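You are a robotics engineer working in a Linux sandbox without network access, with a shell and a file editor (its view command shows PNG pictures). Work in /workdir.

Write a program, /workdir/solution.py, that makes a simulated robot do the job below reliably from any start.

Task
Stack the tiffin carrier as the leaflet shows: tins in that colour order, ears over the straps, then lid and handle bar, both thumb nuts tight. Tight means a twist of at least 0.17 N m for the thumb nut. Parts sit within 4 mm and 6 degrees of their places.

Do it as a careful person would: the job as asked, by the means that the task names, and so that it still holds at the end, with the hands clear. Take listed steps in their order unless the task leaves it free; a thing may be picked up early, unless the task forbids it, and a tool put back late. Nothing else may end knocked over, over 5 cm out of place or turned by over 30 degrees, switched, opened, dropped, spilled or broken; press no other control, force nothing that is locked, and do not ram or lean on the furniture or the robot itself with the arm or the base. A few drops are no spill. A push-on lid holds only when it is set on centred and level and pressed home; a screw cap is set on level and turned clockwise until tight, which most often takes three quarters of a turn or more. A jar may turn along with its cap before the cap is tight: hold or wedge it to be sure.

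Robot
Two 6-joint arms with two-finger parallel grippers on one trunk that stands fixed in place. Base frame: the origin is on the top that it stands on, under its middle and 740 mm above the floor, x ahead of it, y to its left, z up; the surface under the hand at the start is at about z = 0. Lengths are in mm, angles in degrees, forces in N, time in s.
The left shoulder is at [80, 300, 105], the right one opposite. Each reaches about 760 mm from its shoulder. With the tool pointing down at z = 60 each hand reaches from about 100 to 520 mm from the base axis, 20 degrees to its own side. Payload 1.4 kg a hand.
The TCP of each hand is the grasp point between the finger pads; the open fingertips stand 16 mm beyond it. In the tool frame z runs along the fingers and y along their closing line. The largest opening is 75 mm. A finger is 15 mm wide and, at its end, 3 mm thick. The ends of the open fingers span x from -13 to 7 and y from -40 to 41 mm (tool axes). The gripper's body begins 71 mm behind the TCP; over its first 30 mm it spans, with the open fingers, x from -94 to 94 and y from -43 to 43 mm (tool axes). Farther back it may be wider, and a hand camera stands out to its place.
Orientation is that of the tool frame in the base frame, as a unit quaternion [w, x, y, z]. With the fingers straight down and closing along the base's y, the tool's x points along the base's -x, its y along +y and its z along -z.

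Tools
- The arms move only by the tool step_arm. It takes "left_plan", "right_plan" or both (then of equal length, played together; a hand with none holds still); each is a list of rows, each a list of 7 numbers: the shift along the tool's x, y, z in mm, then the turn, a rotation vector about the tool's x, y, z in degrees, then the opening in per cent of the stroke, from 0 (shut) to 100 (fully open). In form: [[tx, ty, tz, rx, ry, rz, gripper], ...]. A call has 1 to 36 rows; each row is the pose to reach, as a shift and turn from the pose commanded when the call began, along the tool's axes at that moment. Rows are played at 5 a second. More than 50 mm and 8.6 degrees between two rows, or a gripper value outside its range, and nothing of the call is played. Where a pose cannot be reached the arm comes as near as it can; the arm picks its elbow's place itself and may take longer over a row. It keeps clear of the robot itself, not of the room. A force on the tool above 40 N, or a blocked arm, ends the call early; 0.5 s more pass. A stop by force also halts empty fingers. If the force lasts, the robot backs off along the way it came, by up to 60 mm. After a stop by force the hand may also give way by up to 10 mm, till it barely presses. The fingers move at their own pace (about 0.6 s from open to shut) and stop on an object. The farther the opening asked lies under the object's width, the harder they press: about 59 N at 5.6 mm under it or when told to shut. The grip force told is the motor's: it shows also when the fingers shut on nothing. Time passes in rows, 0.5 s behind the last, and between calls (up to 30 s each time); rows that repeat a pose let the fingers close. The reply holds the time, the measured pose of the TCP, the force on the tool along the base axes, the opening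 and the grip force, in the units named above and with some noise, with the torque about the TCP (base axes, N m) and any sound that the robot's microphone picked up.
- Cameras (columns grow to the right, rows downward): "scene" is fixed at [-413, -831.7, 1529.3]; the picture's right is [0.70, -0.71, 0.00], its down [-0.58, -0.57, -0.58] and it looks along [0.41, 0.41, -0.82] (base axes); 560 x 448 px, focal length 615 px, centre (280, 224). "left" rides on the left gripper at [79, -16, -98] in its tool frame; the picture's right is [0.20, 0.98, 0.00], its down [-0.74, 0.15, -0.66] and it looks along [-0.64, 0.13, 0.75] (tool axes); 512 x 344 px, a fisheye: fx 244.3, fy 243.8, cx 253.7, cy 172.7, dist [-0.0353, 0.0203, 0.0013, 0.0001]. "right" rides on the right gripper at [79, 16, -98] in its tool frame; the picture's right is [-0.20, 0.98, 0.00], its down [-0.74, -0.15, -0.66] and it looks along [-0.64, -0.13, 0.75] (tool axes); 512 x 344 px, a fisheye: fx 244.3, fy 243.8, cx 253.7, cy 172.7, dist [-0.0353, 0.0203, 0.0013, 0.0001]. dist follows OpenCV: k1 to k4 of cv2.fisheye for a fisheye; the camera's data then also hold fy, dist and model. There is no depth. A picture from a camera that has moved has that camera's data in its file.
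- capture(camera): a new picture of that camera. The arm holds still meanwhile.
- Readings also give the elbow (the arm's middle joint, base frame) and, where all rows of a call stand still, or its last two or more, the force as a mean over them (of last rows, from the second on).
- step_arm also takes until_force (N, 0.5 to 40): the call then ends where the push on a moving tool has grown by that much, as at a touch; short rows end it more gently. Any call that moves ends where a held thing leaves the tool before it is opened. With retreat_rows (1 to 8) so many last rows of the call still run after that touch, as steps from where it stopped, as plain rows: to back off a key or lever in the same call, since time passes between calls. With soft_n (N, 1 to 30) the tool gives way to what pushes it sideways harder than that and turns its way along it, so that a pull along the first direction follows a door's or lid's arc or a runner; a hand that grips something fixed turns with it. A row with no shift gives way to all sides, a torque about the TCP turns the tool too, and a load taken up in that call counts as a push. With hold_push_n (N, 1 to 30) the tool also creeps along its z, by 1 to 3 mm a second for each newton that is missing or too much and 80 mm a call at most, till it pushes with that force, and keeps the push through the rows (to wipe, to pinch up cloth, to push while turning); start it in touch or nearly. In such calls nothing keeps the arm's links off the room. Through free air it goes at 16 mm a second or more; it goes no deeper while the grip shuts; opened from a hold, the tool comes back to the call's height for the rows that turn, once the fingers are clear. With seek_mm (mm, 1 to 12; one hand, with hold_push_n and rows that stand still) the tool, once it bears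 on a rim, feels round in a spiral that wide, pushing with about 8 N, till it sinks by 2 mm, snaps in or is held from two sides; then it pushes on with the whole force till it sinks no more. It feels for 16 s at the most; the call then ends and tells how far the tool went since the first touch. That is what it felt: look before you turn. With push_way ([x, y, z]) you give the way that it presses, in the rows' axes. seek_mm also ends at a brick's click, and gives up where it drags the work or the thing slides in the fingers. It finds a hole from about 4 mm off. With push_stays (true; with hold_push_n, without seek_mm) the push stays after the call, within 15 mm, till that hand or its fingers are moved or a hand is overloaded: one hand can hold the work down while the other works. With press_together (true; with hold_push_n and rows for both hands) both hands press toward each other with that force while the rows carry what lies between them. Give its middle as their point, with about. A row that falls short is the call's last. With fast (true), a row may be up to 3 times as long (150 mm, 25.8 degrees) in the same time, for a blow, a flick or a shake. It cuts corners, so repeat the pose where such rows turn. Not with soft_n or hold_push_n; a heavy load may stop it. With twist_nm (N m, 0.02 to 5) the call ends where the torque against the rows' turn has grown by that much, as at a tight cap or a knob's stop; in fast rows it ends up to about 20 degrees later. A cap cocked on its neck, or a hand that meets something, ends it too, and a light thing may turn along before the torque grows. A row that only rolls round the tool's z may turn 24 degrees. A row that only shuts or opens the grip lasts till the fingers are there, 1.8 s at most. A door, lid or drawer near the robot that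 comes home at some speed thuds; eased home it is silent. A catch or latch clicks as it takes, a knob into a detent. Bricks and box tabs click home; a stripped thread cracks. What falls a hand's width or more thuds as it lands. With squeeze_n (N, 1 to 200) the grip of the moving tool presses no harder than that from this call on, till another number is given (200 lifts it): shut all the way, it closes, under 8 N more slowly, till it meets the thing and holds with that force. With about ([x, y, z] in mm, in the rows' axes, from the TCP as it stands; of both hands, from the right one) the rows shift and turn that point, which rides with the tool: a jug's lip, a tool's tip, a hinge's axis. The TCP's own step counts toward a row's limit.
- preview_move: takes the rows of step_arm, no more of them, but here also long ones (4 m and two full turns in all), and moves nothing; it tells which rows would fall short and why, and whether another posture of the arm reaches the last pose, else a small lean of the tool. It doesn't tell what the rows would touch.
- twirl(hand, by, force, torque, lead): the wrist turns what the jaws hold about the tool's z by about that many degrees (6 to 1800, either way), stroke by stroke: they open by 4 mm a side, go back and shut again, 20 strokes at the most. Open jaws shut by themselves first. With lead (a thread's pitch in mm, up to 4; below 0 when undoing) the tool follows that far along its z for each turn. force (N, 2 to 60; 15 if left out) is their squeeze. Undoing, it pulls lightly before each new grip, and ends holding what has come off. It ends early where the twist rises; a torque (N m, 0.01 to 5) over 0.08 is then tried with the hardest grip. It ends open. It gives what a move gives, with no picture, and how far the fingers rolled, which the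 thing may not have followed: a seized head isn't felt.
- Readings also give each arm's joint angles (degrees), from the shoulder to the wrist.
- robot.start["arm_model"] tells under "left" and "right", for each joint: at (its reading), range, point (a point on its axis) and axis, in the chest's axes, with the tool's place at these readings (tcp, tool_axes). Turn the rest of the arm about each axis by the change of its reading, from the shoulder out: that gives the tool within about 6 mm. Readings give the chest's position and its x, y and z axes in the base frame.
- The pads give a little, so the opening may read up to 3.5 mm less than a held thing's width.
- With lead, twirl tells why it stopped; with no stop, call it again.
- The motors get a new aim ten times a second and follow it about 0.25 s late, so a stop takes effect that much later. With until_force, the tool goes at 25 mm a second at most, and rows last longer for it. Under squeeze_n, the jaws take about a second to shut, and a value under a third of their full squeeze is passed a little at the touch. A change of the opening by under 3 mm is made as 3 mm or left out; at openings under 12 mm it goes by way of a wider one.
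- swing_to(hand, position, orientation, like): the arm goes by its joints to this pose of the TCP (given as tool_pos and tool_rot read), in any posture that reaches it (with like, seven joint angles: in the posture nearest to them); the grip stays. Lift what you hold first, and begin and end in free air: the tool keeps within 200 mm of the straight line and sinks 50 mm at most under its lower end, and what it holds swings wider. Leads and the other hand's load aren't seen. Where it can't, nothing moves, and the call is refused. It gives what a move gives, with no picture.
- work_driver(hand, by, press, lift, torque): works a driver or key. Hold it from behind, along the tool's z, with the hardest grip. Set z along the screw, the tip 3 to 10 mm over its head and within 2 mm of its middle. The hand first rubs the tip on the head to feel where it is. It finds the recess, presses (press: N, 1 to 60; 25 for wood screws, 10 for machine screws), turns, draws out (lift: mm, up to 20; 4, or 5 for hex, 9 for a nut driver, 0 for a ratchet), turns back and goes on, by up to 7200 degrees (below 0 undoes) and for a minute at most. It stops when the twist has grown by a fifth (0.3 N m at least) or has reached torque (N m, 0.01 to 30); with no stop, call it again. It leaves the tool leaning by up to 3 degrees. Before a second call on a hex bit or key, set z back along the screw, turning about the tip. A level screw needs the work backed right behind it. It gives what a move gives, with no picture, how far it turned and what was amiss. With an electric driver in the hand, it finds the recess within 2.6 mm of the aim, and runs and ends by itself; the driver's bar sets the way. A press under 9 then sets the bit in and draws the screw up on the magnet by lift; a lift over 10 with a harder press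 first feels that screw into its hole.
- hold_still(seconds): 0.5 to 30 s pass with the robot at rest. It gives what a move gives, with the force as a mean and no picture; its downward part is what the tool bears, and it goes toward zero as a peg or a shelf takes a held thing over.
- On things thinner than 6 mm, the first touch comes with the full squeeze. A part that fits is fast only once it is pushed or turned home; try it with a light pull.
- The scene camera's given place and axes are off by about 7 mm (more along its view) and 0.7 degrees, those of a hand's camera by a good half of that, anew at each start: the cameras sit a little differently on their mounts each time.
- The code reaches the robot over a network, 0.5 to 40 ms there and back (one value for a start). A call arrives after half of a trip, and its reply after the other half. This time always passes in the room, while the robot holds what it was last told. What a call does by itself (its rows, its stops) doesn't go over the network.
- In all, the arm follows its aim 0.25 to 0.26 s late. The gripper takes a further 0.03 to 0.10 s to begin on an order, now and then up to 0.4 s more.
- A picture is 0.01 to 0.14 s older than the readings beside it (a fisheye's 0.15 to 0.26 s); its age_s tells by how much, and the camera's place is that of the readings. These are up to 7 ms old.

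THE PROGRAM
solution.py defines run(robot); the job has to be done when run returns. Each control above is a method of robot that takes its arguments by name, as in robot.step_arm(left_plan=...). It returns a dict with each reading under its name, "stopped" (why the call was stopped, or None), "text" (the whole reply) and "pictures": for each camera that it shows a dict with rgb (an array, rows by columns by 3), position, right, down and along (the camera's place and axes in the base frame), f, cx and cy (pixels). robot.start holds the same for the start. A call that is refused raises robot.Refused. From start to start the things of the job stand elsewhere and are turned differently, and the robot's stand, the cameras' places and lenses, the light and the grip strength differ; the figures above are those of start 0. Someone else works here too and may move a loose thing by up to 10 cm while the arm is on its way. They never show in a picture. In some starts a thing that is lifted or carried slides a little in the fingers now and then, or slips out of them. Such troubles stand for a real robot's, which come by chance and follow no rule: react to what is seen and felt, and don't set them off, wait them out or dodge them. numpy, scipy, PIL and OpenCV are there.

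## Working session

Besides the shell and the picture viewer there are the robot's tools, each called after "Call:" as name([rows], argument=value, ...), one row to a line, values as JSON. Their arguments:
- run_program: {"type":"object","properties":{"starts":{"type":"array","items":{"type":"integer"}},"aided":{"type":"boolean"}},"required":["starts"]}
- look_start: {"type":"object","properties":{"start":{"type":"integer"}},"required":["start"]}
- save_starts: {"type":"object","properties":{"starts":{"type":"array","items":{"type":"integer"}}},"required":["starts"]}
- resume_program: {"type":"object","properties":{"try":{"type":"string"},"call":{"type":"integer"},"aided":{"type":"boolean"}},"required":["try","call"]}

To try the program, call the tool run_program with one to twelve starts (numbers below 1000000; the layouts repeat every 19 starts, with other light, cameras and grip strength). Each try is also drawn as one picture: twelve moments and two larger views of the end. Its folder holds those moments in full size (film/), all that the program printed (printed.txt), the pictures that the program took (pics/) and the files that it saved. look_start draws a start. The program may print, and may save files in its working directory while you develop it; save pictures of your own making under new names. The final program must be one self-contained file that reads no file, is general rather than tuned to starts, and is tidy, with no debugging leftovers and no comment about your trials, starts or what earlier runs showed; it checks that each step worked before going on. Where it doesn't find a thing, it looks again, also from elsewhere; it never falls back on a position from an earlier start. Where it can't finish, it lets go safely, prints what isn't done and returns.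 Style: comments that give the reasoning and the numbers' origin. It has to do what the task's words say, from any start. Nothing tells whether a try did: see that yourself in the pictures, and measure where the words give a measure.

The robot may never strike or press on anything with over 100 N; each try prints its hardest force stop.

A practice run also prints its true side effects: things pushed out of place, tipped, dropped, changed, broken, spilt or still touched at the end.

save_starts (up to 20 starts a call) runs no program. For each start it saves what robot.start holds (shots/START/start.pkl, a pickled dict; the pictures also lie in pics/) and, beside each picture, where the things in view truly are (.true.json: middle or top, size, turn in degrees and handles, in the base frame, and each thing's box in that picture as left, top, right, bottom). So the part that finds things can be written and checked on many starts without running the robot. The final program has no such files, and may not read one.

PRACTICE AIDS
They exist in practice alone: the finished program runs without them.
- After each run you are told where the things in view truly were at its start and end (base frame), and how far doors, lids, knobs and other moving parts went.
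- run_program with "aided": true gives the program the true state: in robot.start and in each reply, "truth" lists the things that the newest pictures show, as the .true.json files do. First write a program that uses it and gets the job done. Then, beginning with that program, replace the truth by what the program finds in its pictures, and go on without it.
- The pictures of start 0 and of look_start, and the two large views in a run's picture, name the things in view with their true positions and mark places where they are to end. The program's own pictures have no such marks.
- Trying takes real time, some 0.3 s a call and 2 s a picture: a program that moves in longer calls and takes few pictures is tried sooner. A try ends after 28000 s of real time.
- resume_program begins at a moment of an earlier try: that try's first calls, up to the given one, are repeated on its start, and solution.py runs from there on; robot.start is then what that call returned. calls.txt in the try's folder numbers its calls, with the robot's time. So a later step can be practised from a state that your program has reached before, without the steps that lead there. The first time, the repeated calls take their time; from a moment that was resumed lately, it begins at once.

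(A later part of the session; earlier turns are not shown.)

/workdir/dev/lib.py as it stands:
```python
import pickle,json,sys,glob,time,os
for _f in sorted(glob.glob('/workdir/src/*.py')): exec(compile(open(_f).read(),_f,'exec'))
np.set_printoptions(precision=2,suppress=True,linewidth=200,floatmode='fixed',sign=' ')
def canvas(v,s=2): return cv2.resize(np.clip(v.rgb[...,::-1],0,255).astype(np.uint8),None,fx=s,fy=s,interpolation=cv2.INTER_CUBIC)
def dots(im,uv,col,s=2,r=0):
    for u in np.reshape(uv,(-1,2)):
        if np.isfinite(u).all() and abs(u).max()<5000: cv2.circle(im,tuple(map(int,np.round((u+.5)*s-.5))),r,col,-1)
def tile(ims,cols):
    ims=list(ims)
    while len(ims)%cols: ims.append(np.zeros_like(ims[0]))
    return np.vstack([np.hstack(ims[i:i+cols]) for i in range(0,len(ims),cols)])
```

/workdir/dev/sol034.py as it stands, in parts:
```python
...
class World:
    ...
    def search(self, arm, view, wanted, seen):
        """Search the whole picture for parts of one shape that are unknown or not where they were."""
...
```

Call:
run_program(starts=[112,113,114,115,116,117,118,121,124,126,127,128], aided=true)

```text
start 112: the program ran to its end; ended at 1195 s after 828 calls; force stops 0; side effects: none; picture: runs/034_start112/film.png
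truly, at the start (base frame, mm): tiffin carrier frame middle [353.0, -159.0, 86.0], turned -89.0 degrees; tiffin tin middle [420.0, -365.0, 31.0], turned -96.0 degrees; tiffin tin middle [275.0, 62.0, 31.0], turned -95.0 degrees; tiffin tin middle [426.0, 32.0, 31.0], turned -83.0 degrees; tiffin lid middle [236.0, -372.0, 22.0], turned 51.0 degrees; handle bar middle [371.0, 184.0, 30.0], turned 177.0 degrees; thumb nut middle [344.0, 264.0, 11.0], turned -18.0 degrees; thumb nut middle [388.0, 242.0, 15.0], turned -26.0 degrees; parts board middle [345.0, -357.0, 4.0], turned -96.0 degrees; parts board middle [355.0, 115.0, 4.0], turned -95.0 degrees; tiffin carrier leaflet middle [633.0, -139.0, 133.0], turned -91.0 degrees; face towel middle [451.0, -558.0, 24.0], its own corners [[440.0, -492.0, 18.0], [481.0, -569.0, 3.0], [481.0, -497.0, 22.0], [351.0, -653.0, 4.0]], 24% lying open; ribbon spool middle [667.0, 485.0, 15.0], turned 90.0 degrees
truly, at the end (base frame, mm): tiffin carrier frame middle [354.0, -159.0, 86.0], turned -94.0 degrees; tiffin tin middle [354.0, -159.0, 31.0], turned -94.0 degrees; tiffin tin middle [354.0, -159.0, 72.0], turned -94.0 degrees; tiffin tin middle [354.0, -159.0, 113.0], turned -94.0 degrees; tiffin lid middle [356.0, -158.0, 143.0], turned 113.0 degrees; handle bar middle [354.0, -160.0, 179.0], turned 86.0 degrees; thumb nut middle [349.0, -227.0, 170.0], turned 139.0 degrees; thumb nut middle [358.0, -91.0, 170.0], turned -112.0 degrees; parts board middle [345.0, -357.0, 4.0], turned -96.0 degrees; face towel middle [451.0, -558.0, 24.0], its own corners [[440.0, -492.0, 18.0], [481.0, -569.0, 3.0], [481.0, -497.0, 22.0], [351.0, -653.0, 4.0]], 24% lying open; parts board middle [355.0, 115.0, 4.0], turned -95.0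 degrees; gift napkin middle [461.0, -728.0, 18.0], its own corners [[406.0, -804.0, 25.0], [506.0, -769.0, 2.0], [506.0, -770.0, 20.0], [362.0, -724.0, 5.0]], 22% lying open
left: []

start 113: the program ran to its end; ended at 1293 s after 911 calls; force stops 0; side effects: none; picture: runs/034_start113/film.png
truly, at the start (base frame, mm): tiffin carrier frame middle [274.0, -149.0, 86.0], turned 103.0 degrees; tiffin tin middle [377.0, -345.0, 31.0], turned -90.0 degrees; tiffin tin middle [189.0, 66.0, 31.0], turned -95.0 degrees; tiffin tin middle [357.0, 37.0, 31.0], turned 86.0 degrees; tiffin lid middle [213.0, -390.0, 22.0], turned 38.0 degrees; handle bar middle [274.0, 174.0, 30.0], turned -5.0 degrees; thumb nut middle [370.0, 235.0, 15.0], turned -79.0 degrees; thumb nut middle [259.0, 268.0, 11.0], turned -165.0 degrees; parts board middle [302.0, -345.0, 4.0], turned -90.0 degrees; tiffin carrier leaflet middle [577.0, -145.0, 133.0], turned -90.0 degrees; parts board middle [269.0, 119.0, 4.0], turned -95.0 degrees; face towel middle [401.0, -558.0, 24.0], its own corners [[390.0, -492.0, 18.0], [431.0, -569.0, 3.0], [431.0, -497.0, 22.0], [301.0, -653.0, 4.0]], 24% lying open; gift napkin middle [411.0, -728.0, 18.0], its own corners [[356.0, -804.0, 25.0], [456.0, -769.0, 2.0], [456.0, -770.0, 20.0], [312.0, -724.0, 5.0]], 22% lying open
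truly, at the end (base frame, mm): tiffin carrier frame middle [274.0, -153.0, 86.0], turned 91.0 degrees; tiffin tin middle [275.0, -153.0, 31.0], turned -88.0 degrees; tiffin tin middle [275.0, -153.0, 72.0], turned -88.0 degrees; tiffin tin middle [274.0, -153.0, 113.0], turned 91.0 degrees; tiffin lid middle [274.0, -155.0, 143.0], turned 100.0 degrees; handle bar middle [273.0, -152.0, 179.0], turned -89.0 degrees; thumb nut middle [273.0, -84.0, 170.0], turned -155.0 degrees; thumb nut middle [276.0, -221.0, 170.0], turned -26.0 degrees; face towel middle [401.0, -558.0, 24.0], its own corners [[390.0, -492.0, 18.0], [431.0, -569.0, 3.0], [431.0, -497.0, 22.0], [301.0, -653.0, 4.0]], 24% lying open; parts board middle [302.0, -345.0, 4.0], turned -90.0 degrees; parts board middle [269.0, 119.0, 4.0], turned -95.0 degrees; gift napkin middle [411.0, -728.0, 18.0], its own corners [[356.0, -804.0, 25.0], [456.0, -769.0, 2.0], [456.0, -770.0, 20.0], [312.0, -724.0, 5.0]], 22% lying open; ribbon spool middle [617.0, 485.0, 15.0], turned 90.0 degrees
left: []

start 114: the program ran to its end; ended at 1219 s after 878 calls; force stops 0; side effects: none; picture: runs/034_start114/film.png
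truly, at the start (base frame, mm): tiffin carrier frame middle [351.0, -191.0, 86.0], turned -84.0 degrees; tiffin tin middle [432.0, -391.0, 31.0], turned 103.0 degrees; tiffin tin middle [236.0, 26.0, 31.0], turned -97.0 degrees; tiffin tin middle [385.0, 7.0, 31.0], turned -97.0 degrees; tiffin lid middle [256.0, -385.0, 22.0], turned 64.0 degrees; handle bar middle [456.0, 129.0, 30.0], turned 162.0 degrees; thumb nut middle [330.0, 177.0, 15.0], turned 58.0 degrees; thumb nut middle [472.0, 192.0, 15.0], turned -29.0 degrees; parts board middle [344.0, -402.0, 4.0], turned -87.0 degrees; tiffin carrier leaflet middle [622.0, -220.0, 133.0], turned -90.0 degrees; parts board middle [318.0, 76.0, 4.0], turned -97.0 degrees; ribbon spool middle [667.0, 435.0, 15.0], turned 90.0 degrees; face towel middle [451.0, -608.0, 24.0], its own corners [[440.0, -542.0, 18.0], [481.0, -619.0, 3.0], [481.0, -547.0, 22.0], [351.0, -703.0, 4.0]], 24% lying open
truly, at the end (base frame, mm): tiffin carrier frame middle [354.0, -185.0, 86.0], turned -96.0 degrees; tiffin tin middle [354.0, -184.0, 31.0], turned -95.0 degrees; tiffin tin middle [355.0, -184.0, 72.0], turned -96.0 degrees; tiffin tin middle [355.0, -185.0, 113.0], turned -96.0 degrees; tiffin lid middle [356.0, -185.0, 143.0], turned 133.0 degrees; handle bar middle [355.0, -185.0, 179.0], turned 84.0 degrees; thumb nut middle [361.0, -117.0, 170.0], turned -27.0 degrees; thumb nut middle [347.0, -253.0, 170.0], turned -67.0 degrees; parts board middle [344.0, -402.0, 4.0], turned -87.0 degrees; face towel middle [451.0, -608.0, 24.0], its own corners [[440.0, -542.0, 18.0], [481.0, -619.0, 3.0], [481.0, -547.0, 22.0], [351.0, -703.0, 4.0]], 24% lying open; parts board middle [318.0, 76.0, 4.0], turned -97.0 degrees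; ribbon spool middle [667.0, 435.0, 15.0], turned 90.0 degrees
left: []

start 115: the program ran to its end; ended at 1343 s after 928 calls; force stops 0; side effects: none; picture: runs/034_start115/film.png
truly, at the start (base frame, mm): tiffin carrier frame middle [339.0, -197.0, 86.0], turned 156.0 degrees; tiffin tin middle [369.0, -407.0, 31.0], turned -88.0 degrees; tiffin tin middle [192.0, 18.0, 31.0], turned 97.0 degrees; tiffin tin middle [379.0, 7.0, 31.0], turned -90.0 degrees; tiffin lid middle [176.0, -427.0, 22.0], turned -167.0 degrees; handle bar middle [441.0, 192.0, 30.0], turned -85.0 degrees; thumb nut middle [276.0, 214.0, 11.0], turned 4.0 degrees; thumb nut middle [341.0, 221.0, 12.0], turned -6.0 degrees; tiffin carrier leaflet middle [575.0, -213.0, 133.0], turned -89.0 degrees; parts board middle [294.0, -409.0, 4.0], turned -88.0 degrees; parts board middle [304.0, 67.0, 4.0], turned -90.0 degrees; ribbon spool middle [617.0, 435.0, 15.0], turned 90.0 degrees; face towel middle [401.0, -608.0, 24.0], its own corners [[390.0, -542.0, 18.0], [431.0, -619.0, 3.0], [431.0, -547.0, 22.0], [301.0, -703.0, 4.0]], 24% lying open
truly, at the end (base frame, mm): tiffin carrier frame middle [337.0, -197.0, 86.0], turned 153.0 degrees; tiffin tin middle [337.0, -197.0, 31.0], turned -27.0 degrees; tiffin tin middle [337.0, -196.0, 72.0], turned -27.0 degrees; tiffin tin middle [338.0, -196.0, 113.0], turned 153.0 degrees; tiffin lid middle [339.0, -195.0, 143.0], turned -55.0 degrees; handle bar middle [338.0, -197.0, 179.0], turned 153.0 degrees; thumb nut middle [398.0, -228.0, 170.0], turned 136.0 degrees; thumb nut middle [276.0, -165.0, 170.0], turned 69.0 degrees; parts board middle [294.0, -409.0, 4.0], turned -88.0 degrees; face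 towel middle [401.0, -608.0, 24.0], its own corners [[390.0, -542.0, 18.0], [431.0, -619.0, 3.0], [431.0, -547.0, 22.0], [301.0, -703.0, 4.0]], 24% lying open; parts board middle [304.0, 67.0, 4.0], turned -90.0 degrees; gift napkin middle [411.0, -778.0, 18.0], its own corners [[356.0, -854.0, 25.0], [456.0, -819.0, 2.0], [456.0, -820.0, 20.0], [312.0, -774.0, 5.0]], 22% lying open; tiffin carrier leaflet middle [575.0, -213.0, 133.0], turned -89.0 degrees
left: []

start 116: the program ran to its end; ended at 1286 s after 923 calls; force stops 0; side effects: none; picture: runs/034_start116/film.png
truly, at the start (base frame, mm): tiffin carrier frame middle [343.0, -36.0, 86.0], turned 44.0 degrees; tiffin tin middle [419.0, -298.0, 31.0], turned 91.0 degrees; tiffin tin middle [240.0, 159.0, 31.0], turned 96.0 degrees; tiffin tin middle [429.0, 168.0, 31.0], turned -88.0 degrees; tiffin lid middle [235.0, -243.0, 22.0], turned 78.0 degrees; handle bar middle [350.0, 281.0, 30.0], turned 2.0 degrees; thumb nut middle [451.0, 333.0, 15.0], turned 166.0 degrees; thumb nut middle [311.0, 347.0, 15.0], turned 179.0 degrees; parts board middle [337.0, -257.0, 4.0], turned -92.0 degrees; parts board middle [352.0, 226.0, 4.0], turned -88.0 degrees; face towel middle [451.0, -458.0, 24.0], its own corners [[440.0, -392.0, 18.0], [481.0, -469.0, 3.0], [481.0, -397.0, 22.0], [351.0, -553.0, 4.0]], 24% lying open; tiffin carrier leaflet middle [636.0, -43.0, 133.0], turned -90.0 degrees; gift napkin middle [461.0, -628.0, 18.0], its own corners [[406.0, -704.0, 25.0], [506.0, -669.0, 2.0], [506.0, -670.0, 20.0], [362.0, -624.0, 5.0]], 22% lying open; ribbon spool middle [677.0, -595.0, 15.0], turned 90.0 degrees
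truly, at the end (base frame, mm): tiffin carrier frame middle [341.0, -37.0, 86.0], turned 37.0 degrees; tiffin tin middle [342.0, -37.0, 31.0], turned 37.0 degrees; tiffin tin middle [341.0, -36.0, 72.0], turned 37.0 degrees; tiffin tin middle [340.0, -37.0, 113.0], turned -143.0 degrees; tiffin lid middle [339.0, -37.0, 143.0], turned 61.0 degrees; handle bar middle [342.0, -36.0, 179.0], turned 37.0 degrees; thumb nut middle [286.0, -78.0, 170.0], turned 58.0 degrees; thumb nut middle [396.0, 5.0, 170.0], turned 77.0 degrees; face towel middle [451.0, -458.0, 24.0], its own corners [[440.0, -392.0, 18.0], [481.0, -469.0, 3.0], [481.0, -397.0, 22.0], [351.0, -553.0, 4.0]], 24% lying open; parts board middle [352.0, 226.0, 4.0], turned -88.0 degrees; gift napkin middle [461.0, -628.0, 18.0], its own corners [[406.0, -704.0, 25.0], [506.0, -669.0, 2.0], [506.0, -670.0, 20.0], [362.0, -624.0, 5.0]], 22% lying open; parts board middle [337.0, -257.0, 4.0], turned -92.0 degrees
Setback: the thumb nut isn't to be seen on its stud.
Setback: the thumb nut isn't to be seen on its stud.
Setback: the thumb nut isn't to be seen on its stud.
Setback: the thumb nut isn't to be seen on its stud.
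left: []

start 117: the program ran to its end; ended at 1223 s after 832 calls; force stops 0; side effects: none; picture: runs/034_start117/film.png
truly, at the start (base frame, mm): tiffin carrier frame middle [404.0, -134.0, 86.0], turned -159.0 degrees; tiffin tin middle [410.0, -384.0, 31.0], turned 92.0 degrees; tiffin tin middle [251.0, 63.0, 31.0], turned -180.0 degrees; tiffin tin middle [411.0, 49.0, 31.0], turned -91.0 degrees; tiffin lid middle [232.0, -312.0, 22.0], turned 95.0 degrees; handle bar middle [339.0, 166.0, 30.0], turned -1.0 degrees; thumb nut middle [364.0, 258.0, 11.0], turned -27.0 degrees; thumb nut middle [430.0, 207.0, 15.0], turned -3.0 degrees; parts board middle [346.0, -338.0, 4.0], turned -90.0 degrees; parts board middle [338.0, 111.0, 4.0], turned -91.0 degrees; face towel middle [451.0, -558.0, 24.0], its own corners [[440.0, -492.0, 18.0], [481.0, -569.0, 3.0], [481.0, -497.0, 22.0], [351.0, -653.0, 4.0]], 24% lying open; tiffin carrier leaflet middle [626.0, -95.0, 133.0], turned -90.0 degrees
truly, at the end (base frame, mm): tiffin carrier frame middle [404.0, -135.0, 86.0], turned -165.0 degrees; tiffin tin middle [404.0, -135.0, 31.0], turned -165.0 degrees; tiffin tin middle [405.0, -136.0, 72.0], turned -165.0 degrees; tiffin tin middle [404.0, -136.0, 113.0], turned -165.0 degrees; tiffin lid middle [404.0, -136.0, 143.0], turned 135.0 degrees; handle bar middle [404.0, -134.0, 179.0], turned 15.0 degrees; thumb nut middle [470.0, -118.0, 170.0], turned 36.0 degrees; thumb nut middle [337.0, -153.0, 170.0], turned -141.0 degrees; parts board middle [346.0, -338.0, 4.0], turned -90.0 degrees; face towel middle [451.0, -558.0, 24.0], its own corners [[440.0, -492.0, 18.0], [481.0, -569.0, 3.0], [481.0, -497.0, 22.0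], [351.0, -653.0, 4.0]], 24% lying open; parts board middle [338.0, 111.0, 4.0], turned -91.0 degrees; gift napkin middle [461.0, -728.0, 18.0], its own corners [[406.0, -804.0, 25.0], [506.0, -769.0, 2.0], [506.0, -770.0, 20.0], [362.0, -724.0, 5.0]], 22% lying open
left: []

start 118: the program ran to its end; ended at 1267 s after 845 calls; force stops 0; side effects: none; picture: runs/034_start118/film.png
truly, at the start (base frame, mm): tiffin carrier frame middle [308.0, -139.0, 86.0], turned -14.0 degrees; tiffin tin middle [431.0, -347.0, 31.0], turned -96.0 degrees; tiffin tin middle [242.0, 62.0, 31.0], turned -91.0 degrees; tiffin tin middle [392.0, 60.0, 31.0], turned -91.0 degrees; tiffin lid middle [251.0, -359.0, 22.0], turned -41.0 degrees; handle bar middle [405.0, 250.0, 30.0], turned 84.0 degrees; thumb nut middle [317.0, 275.0, 12.0], turned -174.0 degrees; thumb nut middle [327.0, 199.0, 15.0], turned 72.0 degrees; parts board middle [357.0, -340.0, 4.0], turned -96.0 degrees; parts board middle [317.0, 121.0, 4.0], turned -91.0 degrees; tiffin carrier leaflet middle [634.0, -167.0, 133.0], turned -91.0 degrees; face towel middle [451.0, -558.0, 24.0], its own corners [[440.0, -492.0, 18.0], [481.0, -569.0, 3.0], [481.0, -497.0, 22.0], [351.0, -653.0, 4.0]], 24% lying open; ribbon spool middle [667.0, 485.0, 15.0], turned 90.0 degrees
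truly, at the end (base frame, mm): tiffin carrier frame middle [307.0, -139.0, 86.0], turned -16.0 degrees; tiffin tin middle [306.0, -139.0, 31.0], turned -16.0 degrees; tiffin tin middle [307.0, -139.0, 72.0], turned 164.0 degrees; tiffin tin middle [307.0, -138.0, 113.0], turned 163.0 degrees; tiffin lid middle [306.0, -140.0, 143.0], turned 1.0 degrees; handle bar middle [307.0, -138.0, 179.0], turned 163.0 degrees; thumb nut middle [241.0, -119.0, 170.0], turned -96.0 degrees; thumb nut middle [372.0, -158.0, 170.0], turned -102.0 degrees; parts board middle [357.0, -340.0, 4.0], turned -96.0 degrees; face towel middle [451.0, -558.0, 24.0], its own corners [[440.0, -492.0, 18.0], [481.0, -569.0, 3.0], [481.0, -497.0, 22.0], [351.0, -653.0, 4.0]], 24% lying open; parts board middle [317.0, 121.0, 4.0], turned -91.0 degrees; gift napkin middle [461.0, -728.0, 18.0], its own corners [[406.0, -804.0, 25.0], [506.0, -769.0, 2.0], [506.0, -770.0, 20.0], [362.0, -724.0, 5.0]], 22% lying open
left: []

start 121: the program ran to its end; ended at 1333 s after 888 calls; force stops 0; side effects: none; picture: runs/034_start121/film.png
truly, at the start (base frame, mm): tiffin carrier frame middle [413.0, -200.0, 86.0], turned 6.0 degrees; tiffin tin middle [400.0, -440.0, 31.0], turned 14.0 degrees; tiffin tin middle [253.0, 5.0, 31.0], turned -93.0 degrees; tiffin tin middle [403.0, -3.0, 31.0], turned -93.0 degrees; tiffin lid middle [223.0, -422.0, 22.0], turned 21.0 degrees; handle bar middle [335.0, 116.0, 30.0], turned -3.0 degrees; thumb nut middle [468.0, 201.0, 11.0], turned -140.0 degrees; thumb nut middle [489.0, 115.0, 10.0], turned -88.0 degrees; parts board middle [336.0, -385.0, 4.0], turned -85.0 degrees; tiffin carrier leaflet middle [619.0, -196.0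, 133.0], turned -88.0 degrees; parts board middle [331.0, 61.0, 4.0], turned -93.0 degrees; ribbon spool middle [667.0, 435.0, 15.0], turned 90.0 degrees; face towel middle [451.0, -608.0, 24.0], its own corners [[440.0, -542.0, 18.0], [481.0, -619.0, 3.0], [481.0, -547.0, 22.0], [351.0, -703.0, 4.0]], 24% lying open
truly, at the end (base frame, mm): tiffin carrier frame middle [409.0, -201.0, 86.0], turned 0.0 degrees; tiffin tin middle [410.0, -201.0, 31.0], turned 1.0 degrees; tiffin tin middle [410.0, -201.0, 72.0], turned -180.0 degrees; tiffin tin middle [410.0, -202.0, 113.0], turned -180.0 degrees; tiffin lid middle [410.0, -203.0, 143.0], turned 79.0 degrees; handle bar middle [410.0, -201.0, 179.0], turned 0.0 degrees; thumb nut middle [478.0, -201.0, 170.0], turned 11.0 degrees; thumb nut middle [341.0, -202.0, 170.0], turned 154.0 degrees; parts board middle [336.0, -385.0, 4.0], turned -85.0 degrees; face towel middle [451.0, -608.0, 24.0], its own corners [[440.0, -542.0, 18.0], [481.0, -619.0, 3.0], [481.0, -547.0, 22.0], [351.0, -703.0, 4.0]], 24% lying open; parts board middle [331.0, 61.0, 4.0], turned -93.0 degrees; ribbon spool middle [667.0, 435.0, 15.0], turned 90.0 degrees
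left: []

start 124: the program ran to its end; ended at 1342 s after 929 calls; force stops 0; side effects: none; picture: runs/034_start124/film.png
truly, at the start (base frame, mm): tiffin carrier frame middle [382.0, -47.0, 86.0], turned 27.0 degrees; tiffin tin middle [426.0, -251.0, 31.0], turned -91.0 degrees; tiffin tin middle [236.0, 154.0, 31.0], turned 26.0 degrees; tiffin tin middle [427.0, 150.0, 31.0], turned -90.0 degrees; tiffin lid middle [249.0, -242.0, 22.0], turned 179.0 degrees; handle bar middle [352.0, 265.0, 30.0], turned 0.0 degrees; thumb nut middle [307.0, 322.0, 15.0], turned 90.0 degrees; thumb nut middle [486.0, 317.0, 15.0], turned -117.0 degrees; parts board middle [351.0, -249.0, 4.0], turned -91.0 degrees; parts board middle [352.0, 210.0, 4.0], turned -90.0 degrees; face towel middle [451.0, -458.0, 24.0], its own corners [[440.0, -392.0, 18.0], [481.0, -469.0, 3.0], [481.0, -397.0, 22.0], [351.0, -553.0, 4.0]], 24% lying open; tiffin carrier leaflet middle [631.0, -64.0, 133.0], turned -88.0 degrees; gift napkin middle [461.0, -628.0, 18.0], its own corners [[406.0, -704.0, 25.0], [506.0, -669.0, 2.0], [506.0, -670.0, 20.0], [362.0, -624.0, 5.0]], 22% lying open; ribbon spool middle [677.0, -595.0, 15.0], turned 90.0 degrees
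truly, at the end (base frame, mm): tiffin carrier frame middle [385.0, -47.0, 86.0], turned 19.0 degrees; tiffin tin middle [385.0, -48.0, 31.0], turned -161.0 degrees; tiffin tin middle [385.0, -47.0, 72.0], turned 19.0 degrees; tiffin tin middle [385.0, -48.0, 113.0], turned -160.0 degrees; tiffin lid middle [385.0, -47.0, 143.0], turned -121.0 degrees; handle bar middle [384.0, -47.0, 179.0], turned 20.0 degrees; thumb nut middle [449.0, -25.0, 170.0], turned -116.0 degrees; thumb nut middle [320.0, -70.0, 170.0], turned 93.0 degrees; face towel middle [451.0, -458.0, 24.0], its own corners [[440.0, -392.0, 18.0], [481.0, -469.0, 3.0], [481.0, -397.0, 22.0], [351.0, -553.0, 4.0]], 24% lying open; parts board middle [352.0, 210.0, 4.0], turned -90.0 degrees; gift napkin middle [461.0, -628.0, 18.0], its own corners [[406.0, -704.0, 25.0], [506.0, -669.0, 2.0], [506.0, -670.0, 20.0], [362.0, -624.0, 5.0]], 22% lying open; parts board middle [351.0, -249.0, 4.0], turned -91.0 degrees
Setback: the thumb nut is caught on something.
left: []

start 126: the program ran to its end; ended at 1328 s after 887 calls; force stops 0; side effects: none; picture: runs/034_start126/film.png
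truly, at the start (base frame, mm): tiffin carrier frame middle [368.0, -53.0, 86.0], turned -1.0 degrees; tiffin tin middle [427.0, -239.0, 31.0], turned -88.0 degrees; tiffin tin middle [273.0, 132.0, 31.0], turned -94.0 degrees; tiffin tin middle [423.0, 122.0, 31.0], turned -94.0 degrees; tiffin lid middle [252.0, -284.0, 22.0], turned 175.0 degrees; handle bar middle [492.0, 291.0, 30.0], turned 130.0 degrees; thumb nut middle [317.0, 284.0, 15.0], turned -173.0 degrees; thumb nut middle [368.0, 323.0, 15.0], turned -149.0 degrees; parts board middle [352.0, -241.0, 4.0], turned -88.0 degrees; parts board middle [352.0, 187.0, 4.0], turned -94.0 degrees; face towel middle [451.0, -458.0, 24.0], its own corners [[440.0, -392.0, 18.0], [481.0, -469.0, 3.0], [481.0, -397.0, 22.0], [351.0, -553.0, 4.0]], 24% lying open; tiffin carrier leaflet middle [623.0, -24.0, 133.0], turned -89.0 degrees; gift napkin middle [461.0, -628.0, 18.0], its own corners [[406.0, -704.0, 25.0], [506.0, -669.0, 2.0], [506.0, -670.0, 20.0], [362.0, -624.0, 5.0]], 22% lying open; ribbon spool middle [677.0, -595.0, 15.0], turned 90.0 degrees
truly, at the end (base frame, mm): tiffin carrier frame middle [364.0, -54.0, 86.0], turned -6.0 degrees; tiffin tin middle [365.0, -54.0, 31.0], turned 174.0 degrees; tiffin tin middle [365.0, -54.0, 72.0], turned 174.0 degrees; tiffin tin middle [365.0, -55.0, 113.0], turned 174.0 degrees; tiffin lid middle [364.0, -55.0, 143.0], turned -135.0 degrees; handle bar middle [365.0, -53.0, 179.0], turned 175.0 degrees; thumb nut middle [433.0, -61.0, 170.0], turned 107.0 degrees; thumb nut middle [296.0, -47.0, 170.0], turned 129.0 degrees; face towel middle [451.0, -458.0, 24.0], its own corners [[440.0, -392.0, 18.0], [481.0, -469.0, 3.0], [481.0, -397.0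, 22.0], [351.0, -553.0, 4.0]], 24% lying open; parts board middle [352.0, 187.0, 4.0], turned -94.0 degrees; gift napkin middle [461.0, -628.0, 18.0], its own corners [[406.0, -704.0, 25.0], [506.0, -669.0, 2.0], [506.0, -670.0, 20.0], [362.0, -624.0, 5.0]], 22% lying open; parts board middle [352.0, -241.0, 4.0], turned -88.0 degrees
left: []

start 127: the program ran to its end; ended at 1263 s after 880 calls; force stops 0; side effects: none; picture: runs/034_start127/film.png
truly, at the start (base frame, mm): tiffin carrier frame middle [318.0, -148.0, 86.0], turned 22.0 degrees; tiffin tin middle [391.0, -351.0, 31.0], turned -89.0 degrees; tiffin tin middle [175.0, 76.0, 31.0], turned 173.0 degrees; tiffin tin middle [355.0, 64.0, 31.0], turned -95.0 degrees; tiffin lid middle [194.0, -352.0, 22.0], turned -168.0 degrees; handle bar middle [290.0, 185.0, 30.0], turned -5.0 degrees; thumb nut middle [335.0, 223.0, 15.0], turned 131.0 degrees; thumb nut middle [398.0, 274.0, 12.0], turned 180.0 degrees; parts board middle [316.0, -352.0, 4.0], turned -89.0 degrees; tiffin carrier leaflet middle [583.0, -166.0, 133.0], turned -89.0 degrees; parts board middle [285.0, 131.0, 4.0], turned -95.0 degrees; face towel middle [401.0, -558.0, 24.0], its own corners [[390.0, -492.0, 18.0], [431.0, -569.0, 3.0], [431.0, -497.0, 22.0], [301.0, -653.0, 4.0]], 24% lying open; ribbon spool middle [617.0, 485.0, 15.0], turned 90.0 degrees; gift napkin middle [411.0, -728.0, 18.0], its own corners [[356.0, -804.0, 25.0], [456.0, -769.0, 2.0], [456.0, -770.0, 20.0], [312.0, -724.0, 5.0]], 22% lying open
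truly, at the end (base frame, mm): tiffin carrier frame middle [318.0, -148.0, 86.0], turned 17.0 degrees; tiffin tin middle [319.0, -149.0, 31.0], turned 17.0 degrees; tiffin tin middle [319.0, -148.0, 72.0], turned -162.0 degrees; tiffin tin middle [318.0, -149.0, 113.0], turned -162.0 degrees; tiffin lid middle [318.0, -149.0, 143.0], turned -82.0 degrees; handle bar middle [319.0, -148.0, 179.0], turned 17.0 degrees; thumb nut middle [384.0, -128.0, 170.0], turned 3.0 degrees; thumb nut middle [253.0, -169.0, 170.0], turned -149.0 degrees; face towel middle [401.0, -558.0, 24.0], its own corners [[390.0, -492.0, 18.0], [431.0, -569.0, 3.0], [431.0, -497.0, 22.0], [301.0, -653.0, 4.0]], 24% lying open; parts board middle [316.0, -352.0, 4.0], turned -89.0 degrees; parts board middle [285.0, 131.0, 4.0], turned -95.0 degrees; gift napkin middle [411.0, -728.0, 18.0], its own corners [[356.0, -804.0, 25.0], [456.0, -769.0, 2.0], [456.0, -770.0, 20.0], [312.0, -724.0, 5.0]], 22% lying open; ribbon spool middle [617.0, 485.0, 15.0], turned 90.0 degrees
left: []

start 128: the program ran to its end; ended at 1351 s after 979 calls; force stops 0; side effects: none; picture: runs/034_start128/film.png
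truly, at the start (base frame, mm): tiffin carrier frame middle [382.0, -67.0, 86.0], turned -91.0 degrees; tiffin tin middle [420.0, -255.0, 31.0], turned -90.0 degrees; tiffin tin middle [245.0, 167.0, 31.0], turned -96.0 degrees; tiffin tin middle [394.0, 151.0, 31.0], turned -96.0 degrees; tiffin lid middle [259.0, -265.0, 22.0], turned 18.0 degrees; handle bar middle [407.0, 265.0, 30.0], turned 177.0 degrees; thumb nut middle [309.0, 376.0, 12.0], turned -2.0 degrees; thumb nut middle [430.0, 328.0, 15.0], turned 78.0 degrees; parts board middle [345.0, -254.0, 4.0], turned -90.0 degrees; parts board middle [326.0, 219.0, 4.0], turned -96.0 degrees; face towel middle [451.0, -458.0, 24.0], its own corners [[440.0, -392.0, 18.0], [481.0, -469.0, 3.0], [481.0, -397.0, 22.0], [351.0, -553.0, 4.0]], 24% lying open; tiffin carrier leaflet middle [611.0, -38.0, 133.0], turned -91.0 degrees; gift napkin middle [461.0, -628.0, 18.0], its own corners [[406.0, -704.0, 25.0], [506.0, -669.0, 2.0], [506.0, -670.0, 20.0], [362.0, -624.0, 5.0]], 22% lying open; ribbon spool middle [667.0, 585.0, 15.0], turned 90.0 degrees; ribbon spool middle [677.0, -595.0, 15.0], turned 90.0 degrees
truly, at the end (base frame, mm): tiffin carrier frame middle [384.0, -66.0, 86.0], turned -100.0 degrees; tiffin tin middle [385.0, -67.0, 31.0], turned -100.0 degrees; tiffin tin middle [385.0, -67.0, 72.0], turned -100.0 degrees; tiffin tin middle [385.0, -67.0, 113.0], turned -100.0 degrees; tiffin lid middle [384.0, -67.0, 143.0], turned 53.0 degrees; handle bar middle [384.0, -65.0, 179.0], turned 79.0 degrees; thumb nut middle [396.0, 1.0, 170.0], turned 125.0 degrees; thumb nut middle [372.0, -134.0, 170.0], turned -32.0 degrees; face towel middle [451.0, -458.0, 24.0], its own corners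 [[440.0, -392.0, 18.0], [481.0, -469.0, 3.0], [481.0, -397.0, 22.0], [351.0, -553.0, 4.0]], 24% lying open; parts board middle [326.0, 219.0, 4.0], turned -96.0 degrees; parts board middle [345.0, -254.0, 4.0], turned -90.0 degrees; gift napkin middle [461.0, -628.0, 18.0], its own corners [[406.0, -704.0, 25.0], [506.0, -669.0, 2.0], [506.0, -670.0, 20.0], [362.0, -624.0, 5.0]], 22% lying open
left: []
```

```bash
cd /workdir; grep -a "SETBACK\|NO VANT\|CHECKPOINT" runs/034_start116/dev.txt; n=$(grep -an "SETBACK" runs/034_start116/dev.txt | head -1 | cut -d: -f1); sed -n "$((n-14)),$((n+50))p" runs/034_start116/dev.txt | grep -av "REL\|settle" | cut -c1-220
```

```text
41 73s CHECKPOINT 1
45 81s CHECKPOINT 2
108 143s CHECKPOINT 3
165 196s CHECKPOINT 4
218 244s CHECKPOINT 5
249 277s CHECKPOINT 6
300 324s CHECKPOINT 7
444 580s SETBACK the thumb nut isn't to be seen on its stud ['screw_on', 'run_down', 'measure']
464 600s SETBACK the thumb nut isn't to be seen on its stud ['screw_on', 'run_down', 'measure']
504 665s SETBACK the thumb nut isn't to be seen on its stud ['screw_on', 'run_down', 'measure']
540 716s SETBACK the thumb nut isn't to be seen on its stud ['screw_on', 'run_down', 'measure']
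576 772s CHECKPOINT 8
765 1125s CHECKPOINT 9
851 1208s CHECKPOINT 10
920 1279s CHECKPOINT 11
923 1286s CHECKPOINT 12
428 549s look r 0.3 bar6:0.64/45/1 nut7:0.83/62/1 lea5:1.00/20/1 | 
428 549s nut height 2.19 [68.39 -0.10] [-0.92 -0.25 -1.39]
428 549s TRUTH  [('handl', [342.0, -35.0, 179.0], 44.0, 0), ('thumb', [391.0, 12.0, 172.0], 68.0, 0)]
434 563s look r 0.3 bar6:0.64/45/1 nut7:0.83/62/0 lea5:1.00/20/1 | 
434 563s nut height 1.92 [68.38 -0.12] [-0.95 -0.22 -0.86]
434 563s TRUTH  [('handl', [342.0, -35.0, 179.0], 44.0, 0), ('thumb', [391.0, 12.0, 172.0], -38.0, 0)]
440 578s look r 0.3 nut7:0.89/62/0 lea5:1.00/21/1 | bar6:0.59/44/-1
442 579s look r 0.2 nut7:0.87/61/0 lea5:1.00/21/0 | bar6:0.60/43/-1
444 580s look r 0.3 nut7:0.83/61/0 lea5:1.00/21/0 | bar6:0.60/43/-1
444 580s SETBACK the thumb nut isn't to be seen on its stud ['screw_on', 'run_down', 'measure']
451 589s look r 0.2 lid3:0.94/47/2 tin1:0.83/39/4 bar6:0.67/65/3 lea5:1.00/31/2 | tin0:0.46/26/-1 fra4:0.43/65/-1
454 592s look r 0.2 lid3:0.93/25/6 bar6:0.88/48/2 nut7:0.93/66/1 fra4:0.68/21/4 lea5:1.00/20/5 | 
454 592s   sits thumb nut True [ 0.11 -0.34 -2.92 -0.50 -0.10 -0.00] rise -2.9
454 592s stroke 37 120.0
457 595s look r 0.3 lid3:0.92/24/1 bar6:0.80/39/2 nut7:1.00/69/0 lea5:1.00/19/1 | 
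460 598s look r 0.2 nut7:0.87/60/0 lea5:1.00/21/0 | bar6:0.57/45/-1
462 599s look r 0.2 nut7:0.90/60/0 lea5:1.00/20/0 | bar6:0.60/43/-1
464 600s look r 0.3 nut7:0.91/62/0 lea5:1.00/21/0 | bar6:0.58/43/-1
464 600s SETBACK the thumb nut isn't to be seen on its stud ['screw_on', 'run_down', 'measure']
471 609s look r 0.2 lid3:0.92/49/4 tin1:0.91/20/2 bar6:0.76/64/9 lea5:1.00/27/2 | fra4:0.32/46/-1
474 613s look r 0.1 lid3:0.95/20/5 bar6:0.86/42/9 nut7:0.95/66/1 lea5:1.00/20/5 | 
474 613s   sits thumb nut True [ 0.14  0.13 -3.07  0.16  0.09  0.00] rise -3.1
474 613s stroke 37 120.0
477 616s look r 0.2 lid3:0.92/23/1 bar6:0.78/38/1 nut7:0.98/70/1 lea5:1.00/19/0 | 
480 619s look r 0.4 bar6:0.65/44/1 nut7:0.83/61/0 lea5:1.00/20/1 | 
486 633s look r 0.3 nut7:0.78/61/0 lea5:1.00/20/1 | bar6:0.59/44/-1
488 634s look r 0.4 bar6:0.64/43/0 nut7:0.79/61/0 lea5:1.00/20/1 | 
488 634s nut height 1.27 [68.89  0.05] [-0.23  0.54 -1.32]
488 634s TRUTH  [('handl', [342.0, -35.0, 179.0], 44.0, 0), ('thumb', [391.0, 13.0, 171.0], 97.0, 0)]
494 648s look r 0.3 bar6:0.62/43/2 nut7:0.78/61/1 lea5:1.00/20/0 | 
494 648s nut height 1.04 [68.80 -0.04] [-0.76  0.33 -0.95]
494 648s TRUTH  [('handl', [342.0, -35.0, 179.0], 44.0, 0), ('thumb', [391.0, 12.0, 171.0], -22.0, 0)]
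500 662s look r 0.3 nut7:0.83/61/0 lea5:1.00/20/1 | bar6:0.58/43/-1
502 664s look r 0.4 nut7:0.83/61/0 lea5:1.00/20/0 | bar6:0.58/43/-1
504 665s look r 0.3 nut7:0.83/61/0 lea5:1.00/20/0 | bar6:0.60/43/-1
504 665s SETBACK the thumb nut isn't to be seen on its stud ['screw_on', 'run_down', 'measure']
511 674s look r 0.2 lid3:0.87/51/2 tin1:0.86/41/10 bar6:0.70/62/6 lea5:1.00/33/1 | tin0:0.54/48/-1 fra4:0.46/80/-1
514 677s look r 0.1 bar6:0.91/41/8 nut7:0.93/66/2 lea5:1.00/20/6 | 
514 677s   sits thumb nut True [ 0.66 -0.42 -3.69 -0.87 -0.03  0.00] rise -3.6
514 677s stroke 37 120.0
517 680s look r 0.3 lid3:0.85/25/6 bar6:0.81/41/4 nut7:0.98/71/1 lea5:1.00/20/1 | 
520 683s look r 0.4 bar6:0.61/42/4 nut7:0.78/61/1 lea5:1.00/20/1 | 
526 697s look r 0.3 nut7:0.81/61/0 lea5:1.00/20/1 | bar6:0.58/43/-1
```

```bash
cd /workdir && n=$(grep -an "SETBACK" runs/034_start124/dev.txt | head -1 | cut -d: -f1); sed -n "$((n-16)),$((n+3))p" runs/034_start124/dev.txt | cut -c1-220
```

```text
355 403s look l 0.2 nut7:0.88/65/0 fra4:0.81/45/4 lea5:1.00/18/3 | tin2:0.45/20/-1
356 407s best r 68 room 13.9 margin 13.1 cost 2.3 [ 42.00  26.00 -31.00 -28.00 -22.00 -32.00]
356 407s best r 74 room 13.6 margin 11.6 cost 2.2 [ 42.00  27.00 -34.00 -25.00 -23.00 -35.00]
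359 414s look r 0.1 nut7:0.98/69/2 | 
360 416s settle 0 [-0.06 -0.21  0.77  0.13 -0.28 -0.25]
361 417s closed thumb nut 23.5 52.0 [-0.35 -0.46  0.20  0.01 -0.10  0.11]
364 420s look r 0.1 nut7:0.88/32/0 | 
364 420s in hand [-0.02  0.50  0.25 -0.02 -0.27 -0.00] [1.42 0.62 0.55 0.94 0.66 3.03] sag [ 0.01 -0.01 -0.03 -0.05  0.01  0.00]
367 424s look r 0.3 lid3:0.86/26/3 bar6:0.83/50/4 nut7:0.91/30/0 fra4:0.62/19/4 lea5:1.00/38/1 | 
367 424s   REL nut err [-0.83 -0.22 -0.59] 0.00 true [ 68.01   3.51 193.00] 76.00 tilt 0 0
369 426s settle 2 [-0.60  0.72  0.04 -0.23  0.32  0.14]
371 427s look r 0.3 lid3:0.85/25/6 bar6:0.83/50/2 nut7:0.94/32/1 fra4:0.71/19/1 lea5:1.00/37/1 | 
371 427s   REL nut err [-0.64 -0.53  0.11] 0.00 true [ 68.43  -0.07 197.00] 75.00 tilt 1 0
374 430s look r 0.2 lid3:0.79/26/1 bar6:0.78/52/1 nut7:0.85/32/0 lea5:1.00/41/1 | 
374 430s   REL nut err [-0.98 -0.38 -0.19] 0.00 true [ 66.64   0.84 184.00] 75.00 tilt 2 0
381 435s aim [5.4, 3.0, 6.3, 3.0, 6.8, 4.6, 4.5, 3.2] h 5.6
381 435s SETBACK the thumb nut is caught on something ['screw_on', 'mate', 'offer', 'aim']
385 439s look r 0.2 bar6:0.71/40/0 nut7:0.84/30/0 fra4:0.62/19/1 lea5:1.00/44/1 | 
385 439s   REL nut err [-0.16  0.14  0.02] 0.00 true [ 67.08  -0.51 227.00] 75.00 tilt 1 0
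386 441s best r 2320 room 15.2 margin 43.5 cost 162.0 [ 70.00  21.00   7.00 -67.00  -8.00 -13.00]
```

```bash
cd /workdir && python3 - <<'E'
import glob,re,numpy as np
L=[]
for f in sorted(glob.glob('runs/0[23][0-9]_*/dev.txt')):
    if int(f[5:8])<27: continue
    for l in open(f,errors='ignore'):
        m=re.search(r' aim (\[.*\])',l)
        if m: L.append((f[5:-8],l.split()[0],eval(m.group(1))))
n=np.array([len(e) for _,_,e in L]); print(len(L),np.bincount(n))
for f,c,e in L:
    if len(e)>=13 or (len(e)>=8 and max(min(e[i:i+8]) for i in range(len(e)-7))>2): print(f,c,e)
E
cat dev/rp.py | head -30
```

```text
927 [  0 253 174 112  83  86  49  36  30  22  26  16   8   7   5   2   3   1
   4   3   5   0   0   1   0   1]
027_start2 315 [6.4, 4.2, 2.6, 3.2, 4.1, 3.6, 1.3, 1.8, 5.9, 4.2, 2.4, 4.1, 1.8, 1.5, 0.3]
027_start24 147 [4.0, 4.0, 2.7, 2.3, 2.3, 2.4, 2.3, 2.2, 1.3, 0.6]
027_start28 366 [14.4, 9.6, 6.0, 4.0, 3.5, 3.3, 3.0, 2.1, 1.2, 7.1, 1.1, 6.9, 0.9]
027_start31 309 [5.1, 1.2, 2.5, 2.0, 1.2, 1.2, 1.7, 2.2, 2.9, 2.8, 1.1, 1.1, 1.2, 1.2, 3.5, 2.2, 2.2, 1.4, 1.0, 1.1, 2.2, 1.4, 1.1, 1.1, 0.9]
027_start34 330 [2.5, 3.7, 4.5, 2.4, 1.8, 1.4, 2.3, 2.5, 2.4, 1.7, 1.8, 1.6, 1.4, 4.7, 1.8, 0.6]
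027_start34 368 [2.4, 4.6, 2.4, 2.2, 3.7, 1.1, 1.1, 2.1, 1.8, 2.1, 1.9, 1.2, 1.8, 0.4]
027_start7 418 [3.6, 1.6, 1.9, 3.4, 6.9, 3.0, 2.8, 3.9, 3.1, 1.4, 1.1, 1.6, 1.9, 2.4, 3.1, 1.1, 0.5]
027_start7 690 [4.8, 1.6, 1.6, 1.8, 2.4, 1.8, 1.5, 2.7, 2.0, 2.1, 2.0, 2.4, 1.1, 0.5]
028_start41 349 [9.0, 6.6, 4.5, 1.2, 3.2, 1.9, 1.8, 2.4, 4.0, 2.2, 2.4, 3.3, 2.2, 1.0]
028_start42 338 [7.8, 1.3, 1.6, 1.6, 1.6, 2.3, 1.5, 1.8, 4.5, 2.2, 2.3, 1.0, 2.5, 3.8, 1.2, 1.9, 2.2, 1.6, 0.9]
028_start44 345 [5.3, 2.3, 2.4, 5.3, 3.1, 3.4, 9.6, 1.7, 2.0, 1.9, 3.3, 1.3, 1.0]
028_start46 311 [10.0, 10.4, 9.4, 8.3, 6.1, 1.6, 2.6, 2.6, 2.5, 4.7, 1.9, 1.0, 0.8]
028_start48 443 [3.3, 1.8, 3.0, 8.2, 1.3, 1.4, 2.5, 4.3, 2.1, 2.7, 1.4, 3.2, 3.6, 3.4, 2.9, 3.8, 4.2, 3.8, 1.0, 0.2]
028_start48 563 [4.1, 1.2, 2.6, 1.6, 2.8, 1.6, 1.7, 3.3, 2.6, 4.0, 1.3, 1.9, 4.3, 4.3, 4.0, 2.1, 3.5, 0.9]
028_start48 620 [1.6, 4.4, 1.6, 3.4, 4.7, 3.1, 5.3, 2.0, 2.3, 1.7, 1.7, 2.7, 0.7]
028_start50 411 [4.1, 2.9, 3.0, 2.8, 2.5, 4.0, 2.8, 1.0, 2.1, 2.4, 1.5, 2.9, 1.3, 2.3, 2.4, 1.5, 2.4, 3.2, 2.7, 3.6, 2.1, 5.2, 0.4]
028_start54 290 [8.6, 7.2, 5.0, 3.3, 2.6, 4.3, 2.2, 2.7, 1.8, 0.9]
030_start57 289 [10.3, 5.2, 4.7, 2.5, 2.3, 3.0, 8.9, 3.8, 4.3, 2.7, 2.8, 1.9, 1.9, 0.9]
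030_start57 344 [6.6, 2.8, 2.2, 3.4, 3.0, 4.6, 2.6, 2.2, 1.7, 2.1, 3.2, 0.8]
030_start57 570 [7.5, 6.0, 4.9, 3.5, 1.1, 1.9, 2.9, 4.3, 1.7, 2.7, 2.1, 5.0, 1.5, 2.2, 1.9, 3.0, 1.6, 1.5, 1.8, 0.8]
030_start58 293 [1.6, 1.5, 1.1, 2.3, 3.9, 2.6, 1.3, 3.9, 1.3, 2.8, 3.9, 3.9, 5.6, 2.3, 1.8, 1.1, 1.7, 0.8]
030_start58 462 [5.6, 4.0, 1.4, 3.7, 4.0, 1.6, 1.3, 1.6, 1.7, 1.8, 1.1, 1.9, 1.8, 3.7, 1.5, 2.4, 1.8, 2.1, 0.8]
030_start59 80 [5.9, 2.9, 3.4, 2.5, 2.5, 2.1, 2.1, 1.8, 3.1, 4.2, 2.0, 2.4, 0.6]
030_start59 311 [12.0, 5.7, 3.7, 3.3, 3.5, 1.7, 5.2, 2.4, 5.0, 2.7, 5.1, 4.5, 1.7, 4.2, 1.8, 0.8]
030_start61 362 [5.2, 1.8, 2.0, 1.3, 1.3, 1.3, 1.1, 1.1, 1.7, 6.2, 5.9, 2.0, 0.8]
030_start62 270 [7.5, 3.6, 3.3, 1.5, 2.2, 4.6, 4.1, 5.6, 4.3, 2.1, 3.9, 5.1, 3.1, 2.3, 1.4, 1.1, 3.2, 1.1, 1.1, 0.9]
030_start62 543 [5.3, 4.9, 2.4, 4.4, 6.0, 3.6, 2.8, 2.1, 1.7, 2.7, 2.9, 0.6]
030_start63 214 [2.9, 2.7, 2.7, 2.3, 2.7, 2.3, 1.9, 2.1, 2.1, 1.8, 1.8, 1.8, 1.8, 1.8, 1.7, 1.7, 1.4, 1.0, 1.2, 0.9]
030_start63 234 [1.9, 2.0, 2.6, 2.1, 2.0, 2.1, 2.1, 2.1, 2.2, 2.2, 2.3, 2.0, 1.9, 1.3, 1.4, 1.2, 1.2, 1.1, 0.5]
030_start66 273 [12.6, 9.0, 7.6, 6.9, 4.2, 3.5, 2.1, 4.3, 3.0, 4.6, 4.1, 1.2, 2.8, 3.6, 6.5, 2.7, 2.3, 0.5]
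030_start67 388 [5.0, 4.0, 4.8, 1.9, 2.5, 3.0, 3.6, 3.0, 1.8, 3.1, 1.4, 1.2, 2.5, 1.3, 1.8, 0.7]
030_start71 322 [8.6, 6.0, 5.1, 3.6, 4.5, 6.0, 2.6, 2.9, 0.5]
030_start71 337 [1.2, 1.5, 1.5, 1.6, 3.1, 3.1, 4.5, 1.1, 4.3, 3.0, 2.6, 1.3, 1.3, 0.9]
030_start71 419 [3.1, 1.3, 1.4, 1.6, 3.6, 1.6, 1.3, 1.3, 1.3, 1.3, 1.4, 4.5, 5.1, 1.4, 1.8, 1.6, 1.8, 1.6, 1.3, 0.8]
034_start115 644 [4.9, 1.6, 1.6, 2.2, 1.7, 1.6, 1.6, 1.3, 1.3, 1.3, 3.6, 1.4, 3.9, 2.2, 1.5, 1.7, 1.8, 0.8]
034_start124 381 [5.4, 3.0, 6.3, 3.0, 6.8, 4.6, 4.5, 3.2]
034_start126 339 [6.9, 5.5, 5.1, 2.8, 4.0, 4.6, 5.5, 2.1, 1.3, 2.3, 1.4, 0.9]
034_start128 387 [1.7, 2.1, 2.5, 5.2, 1.6, 2.1, 1.2, 5.0, 2.9, 3.5, 3.8, 2.4, 2.7, 3.0, 0.8]
034_start128 408 [2.9, 2.7, 3.4, 3.3, 3.0, 4.1, 2.5, 2.2, 1.2, 1.9, 1.0]
034_start128 424 [3.4, 1.4, 2.7, 2.0, 5.0, 4.7, 4.6, 1.3, 1.0, 2.4, 2.8, 1.2, 0.6]
# replay helpers: exec after lib.py
exec(open('/workdir/dev/harness.py').read())
def load(run):
    out=[]
    with open(glob.glob(f'/workdir/runs/{run}/calls.pkl')[0],'rb') as f:
        while True:
            try: n,k,r=pickle.load(f)
            except Exception: break
            for p in r.get('pictures',{}).values(): p['rgb']=cv2.imdecode(p['rgb'],1)
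            out.append((n,k,r))
    return out
class Replayer:
    class Refused(Exception): pass
    def __init__(s,calls): s.calls,s.start,s.i=calls,calls[0][2],0
    def hold_still(s,**k): return s.calls[s.i-1][2]
    def capture(s,**k): return s.calls[s.i][2]
def truth_of(r,shape):
    out=[]
    for t in r.get('truth') or []:
        if t['name']==TRUE_NAMES[shape]: out.append((upright([*t['centre'][:2],t['foot_top_z'][0]],t['yaw']),t))
    return out
def relook(run,upto=10**9,out=None,overlay=False,each=None):
    calls=load(run); rb=Replayer(calls); W=World(rb)
    DEV.update(out=out or f'/tmp/rp/{run}',log=None,overlay=overlay); os.makedirs(DEV['out'],exist_ok=True)
    for i,(n,k,r) in enumerate(calls[:upto+1]):
        rb.i=DEV['n']=i
        if 'left_tool_pos' in r:
            for a in W.arms: a.note(r)
        if n=='capture':
            a=next(a for a in W.arms if a.hand==k['camera']); seen=W.look(a)
```

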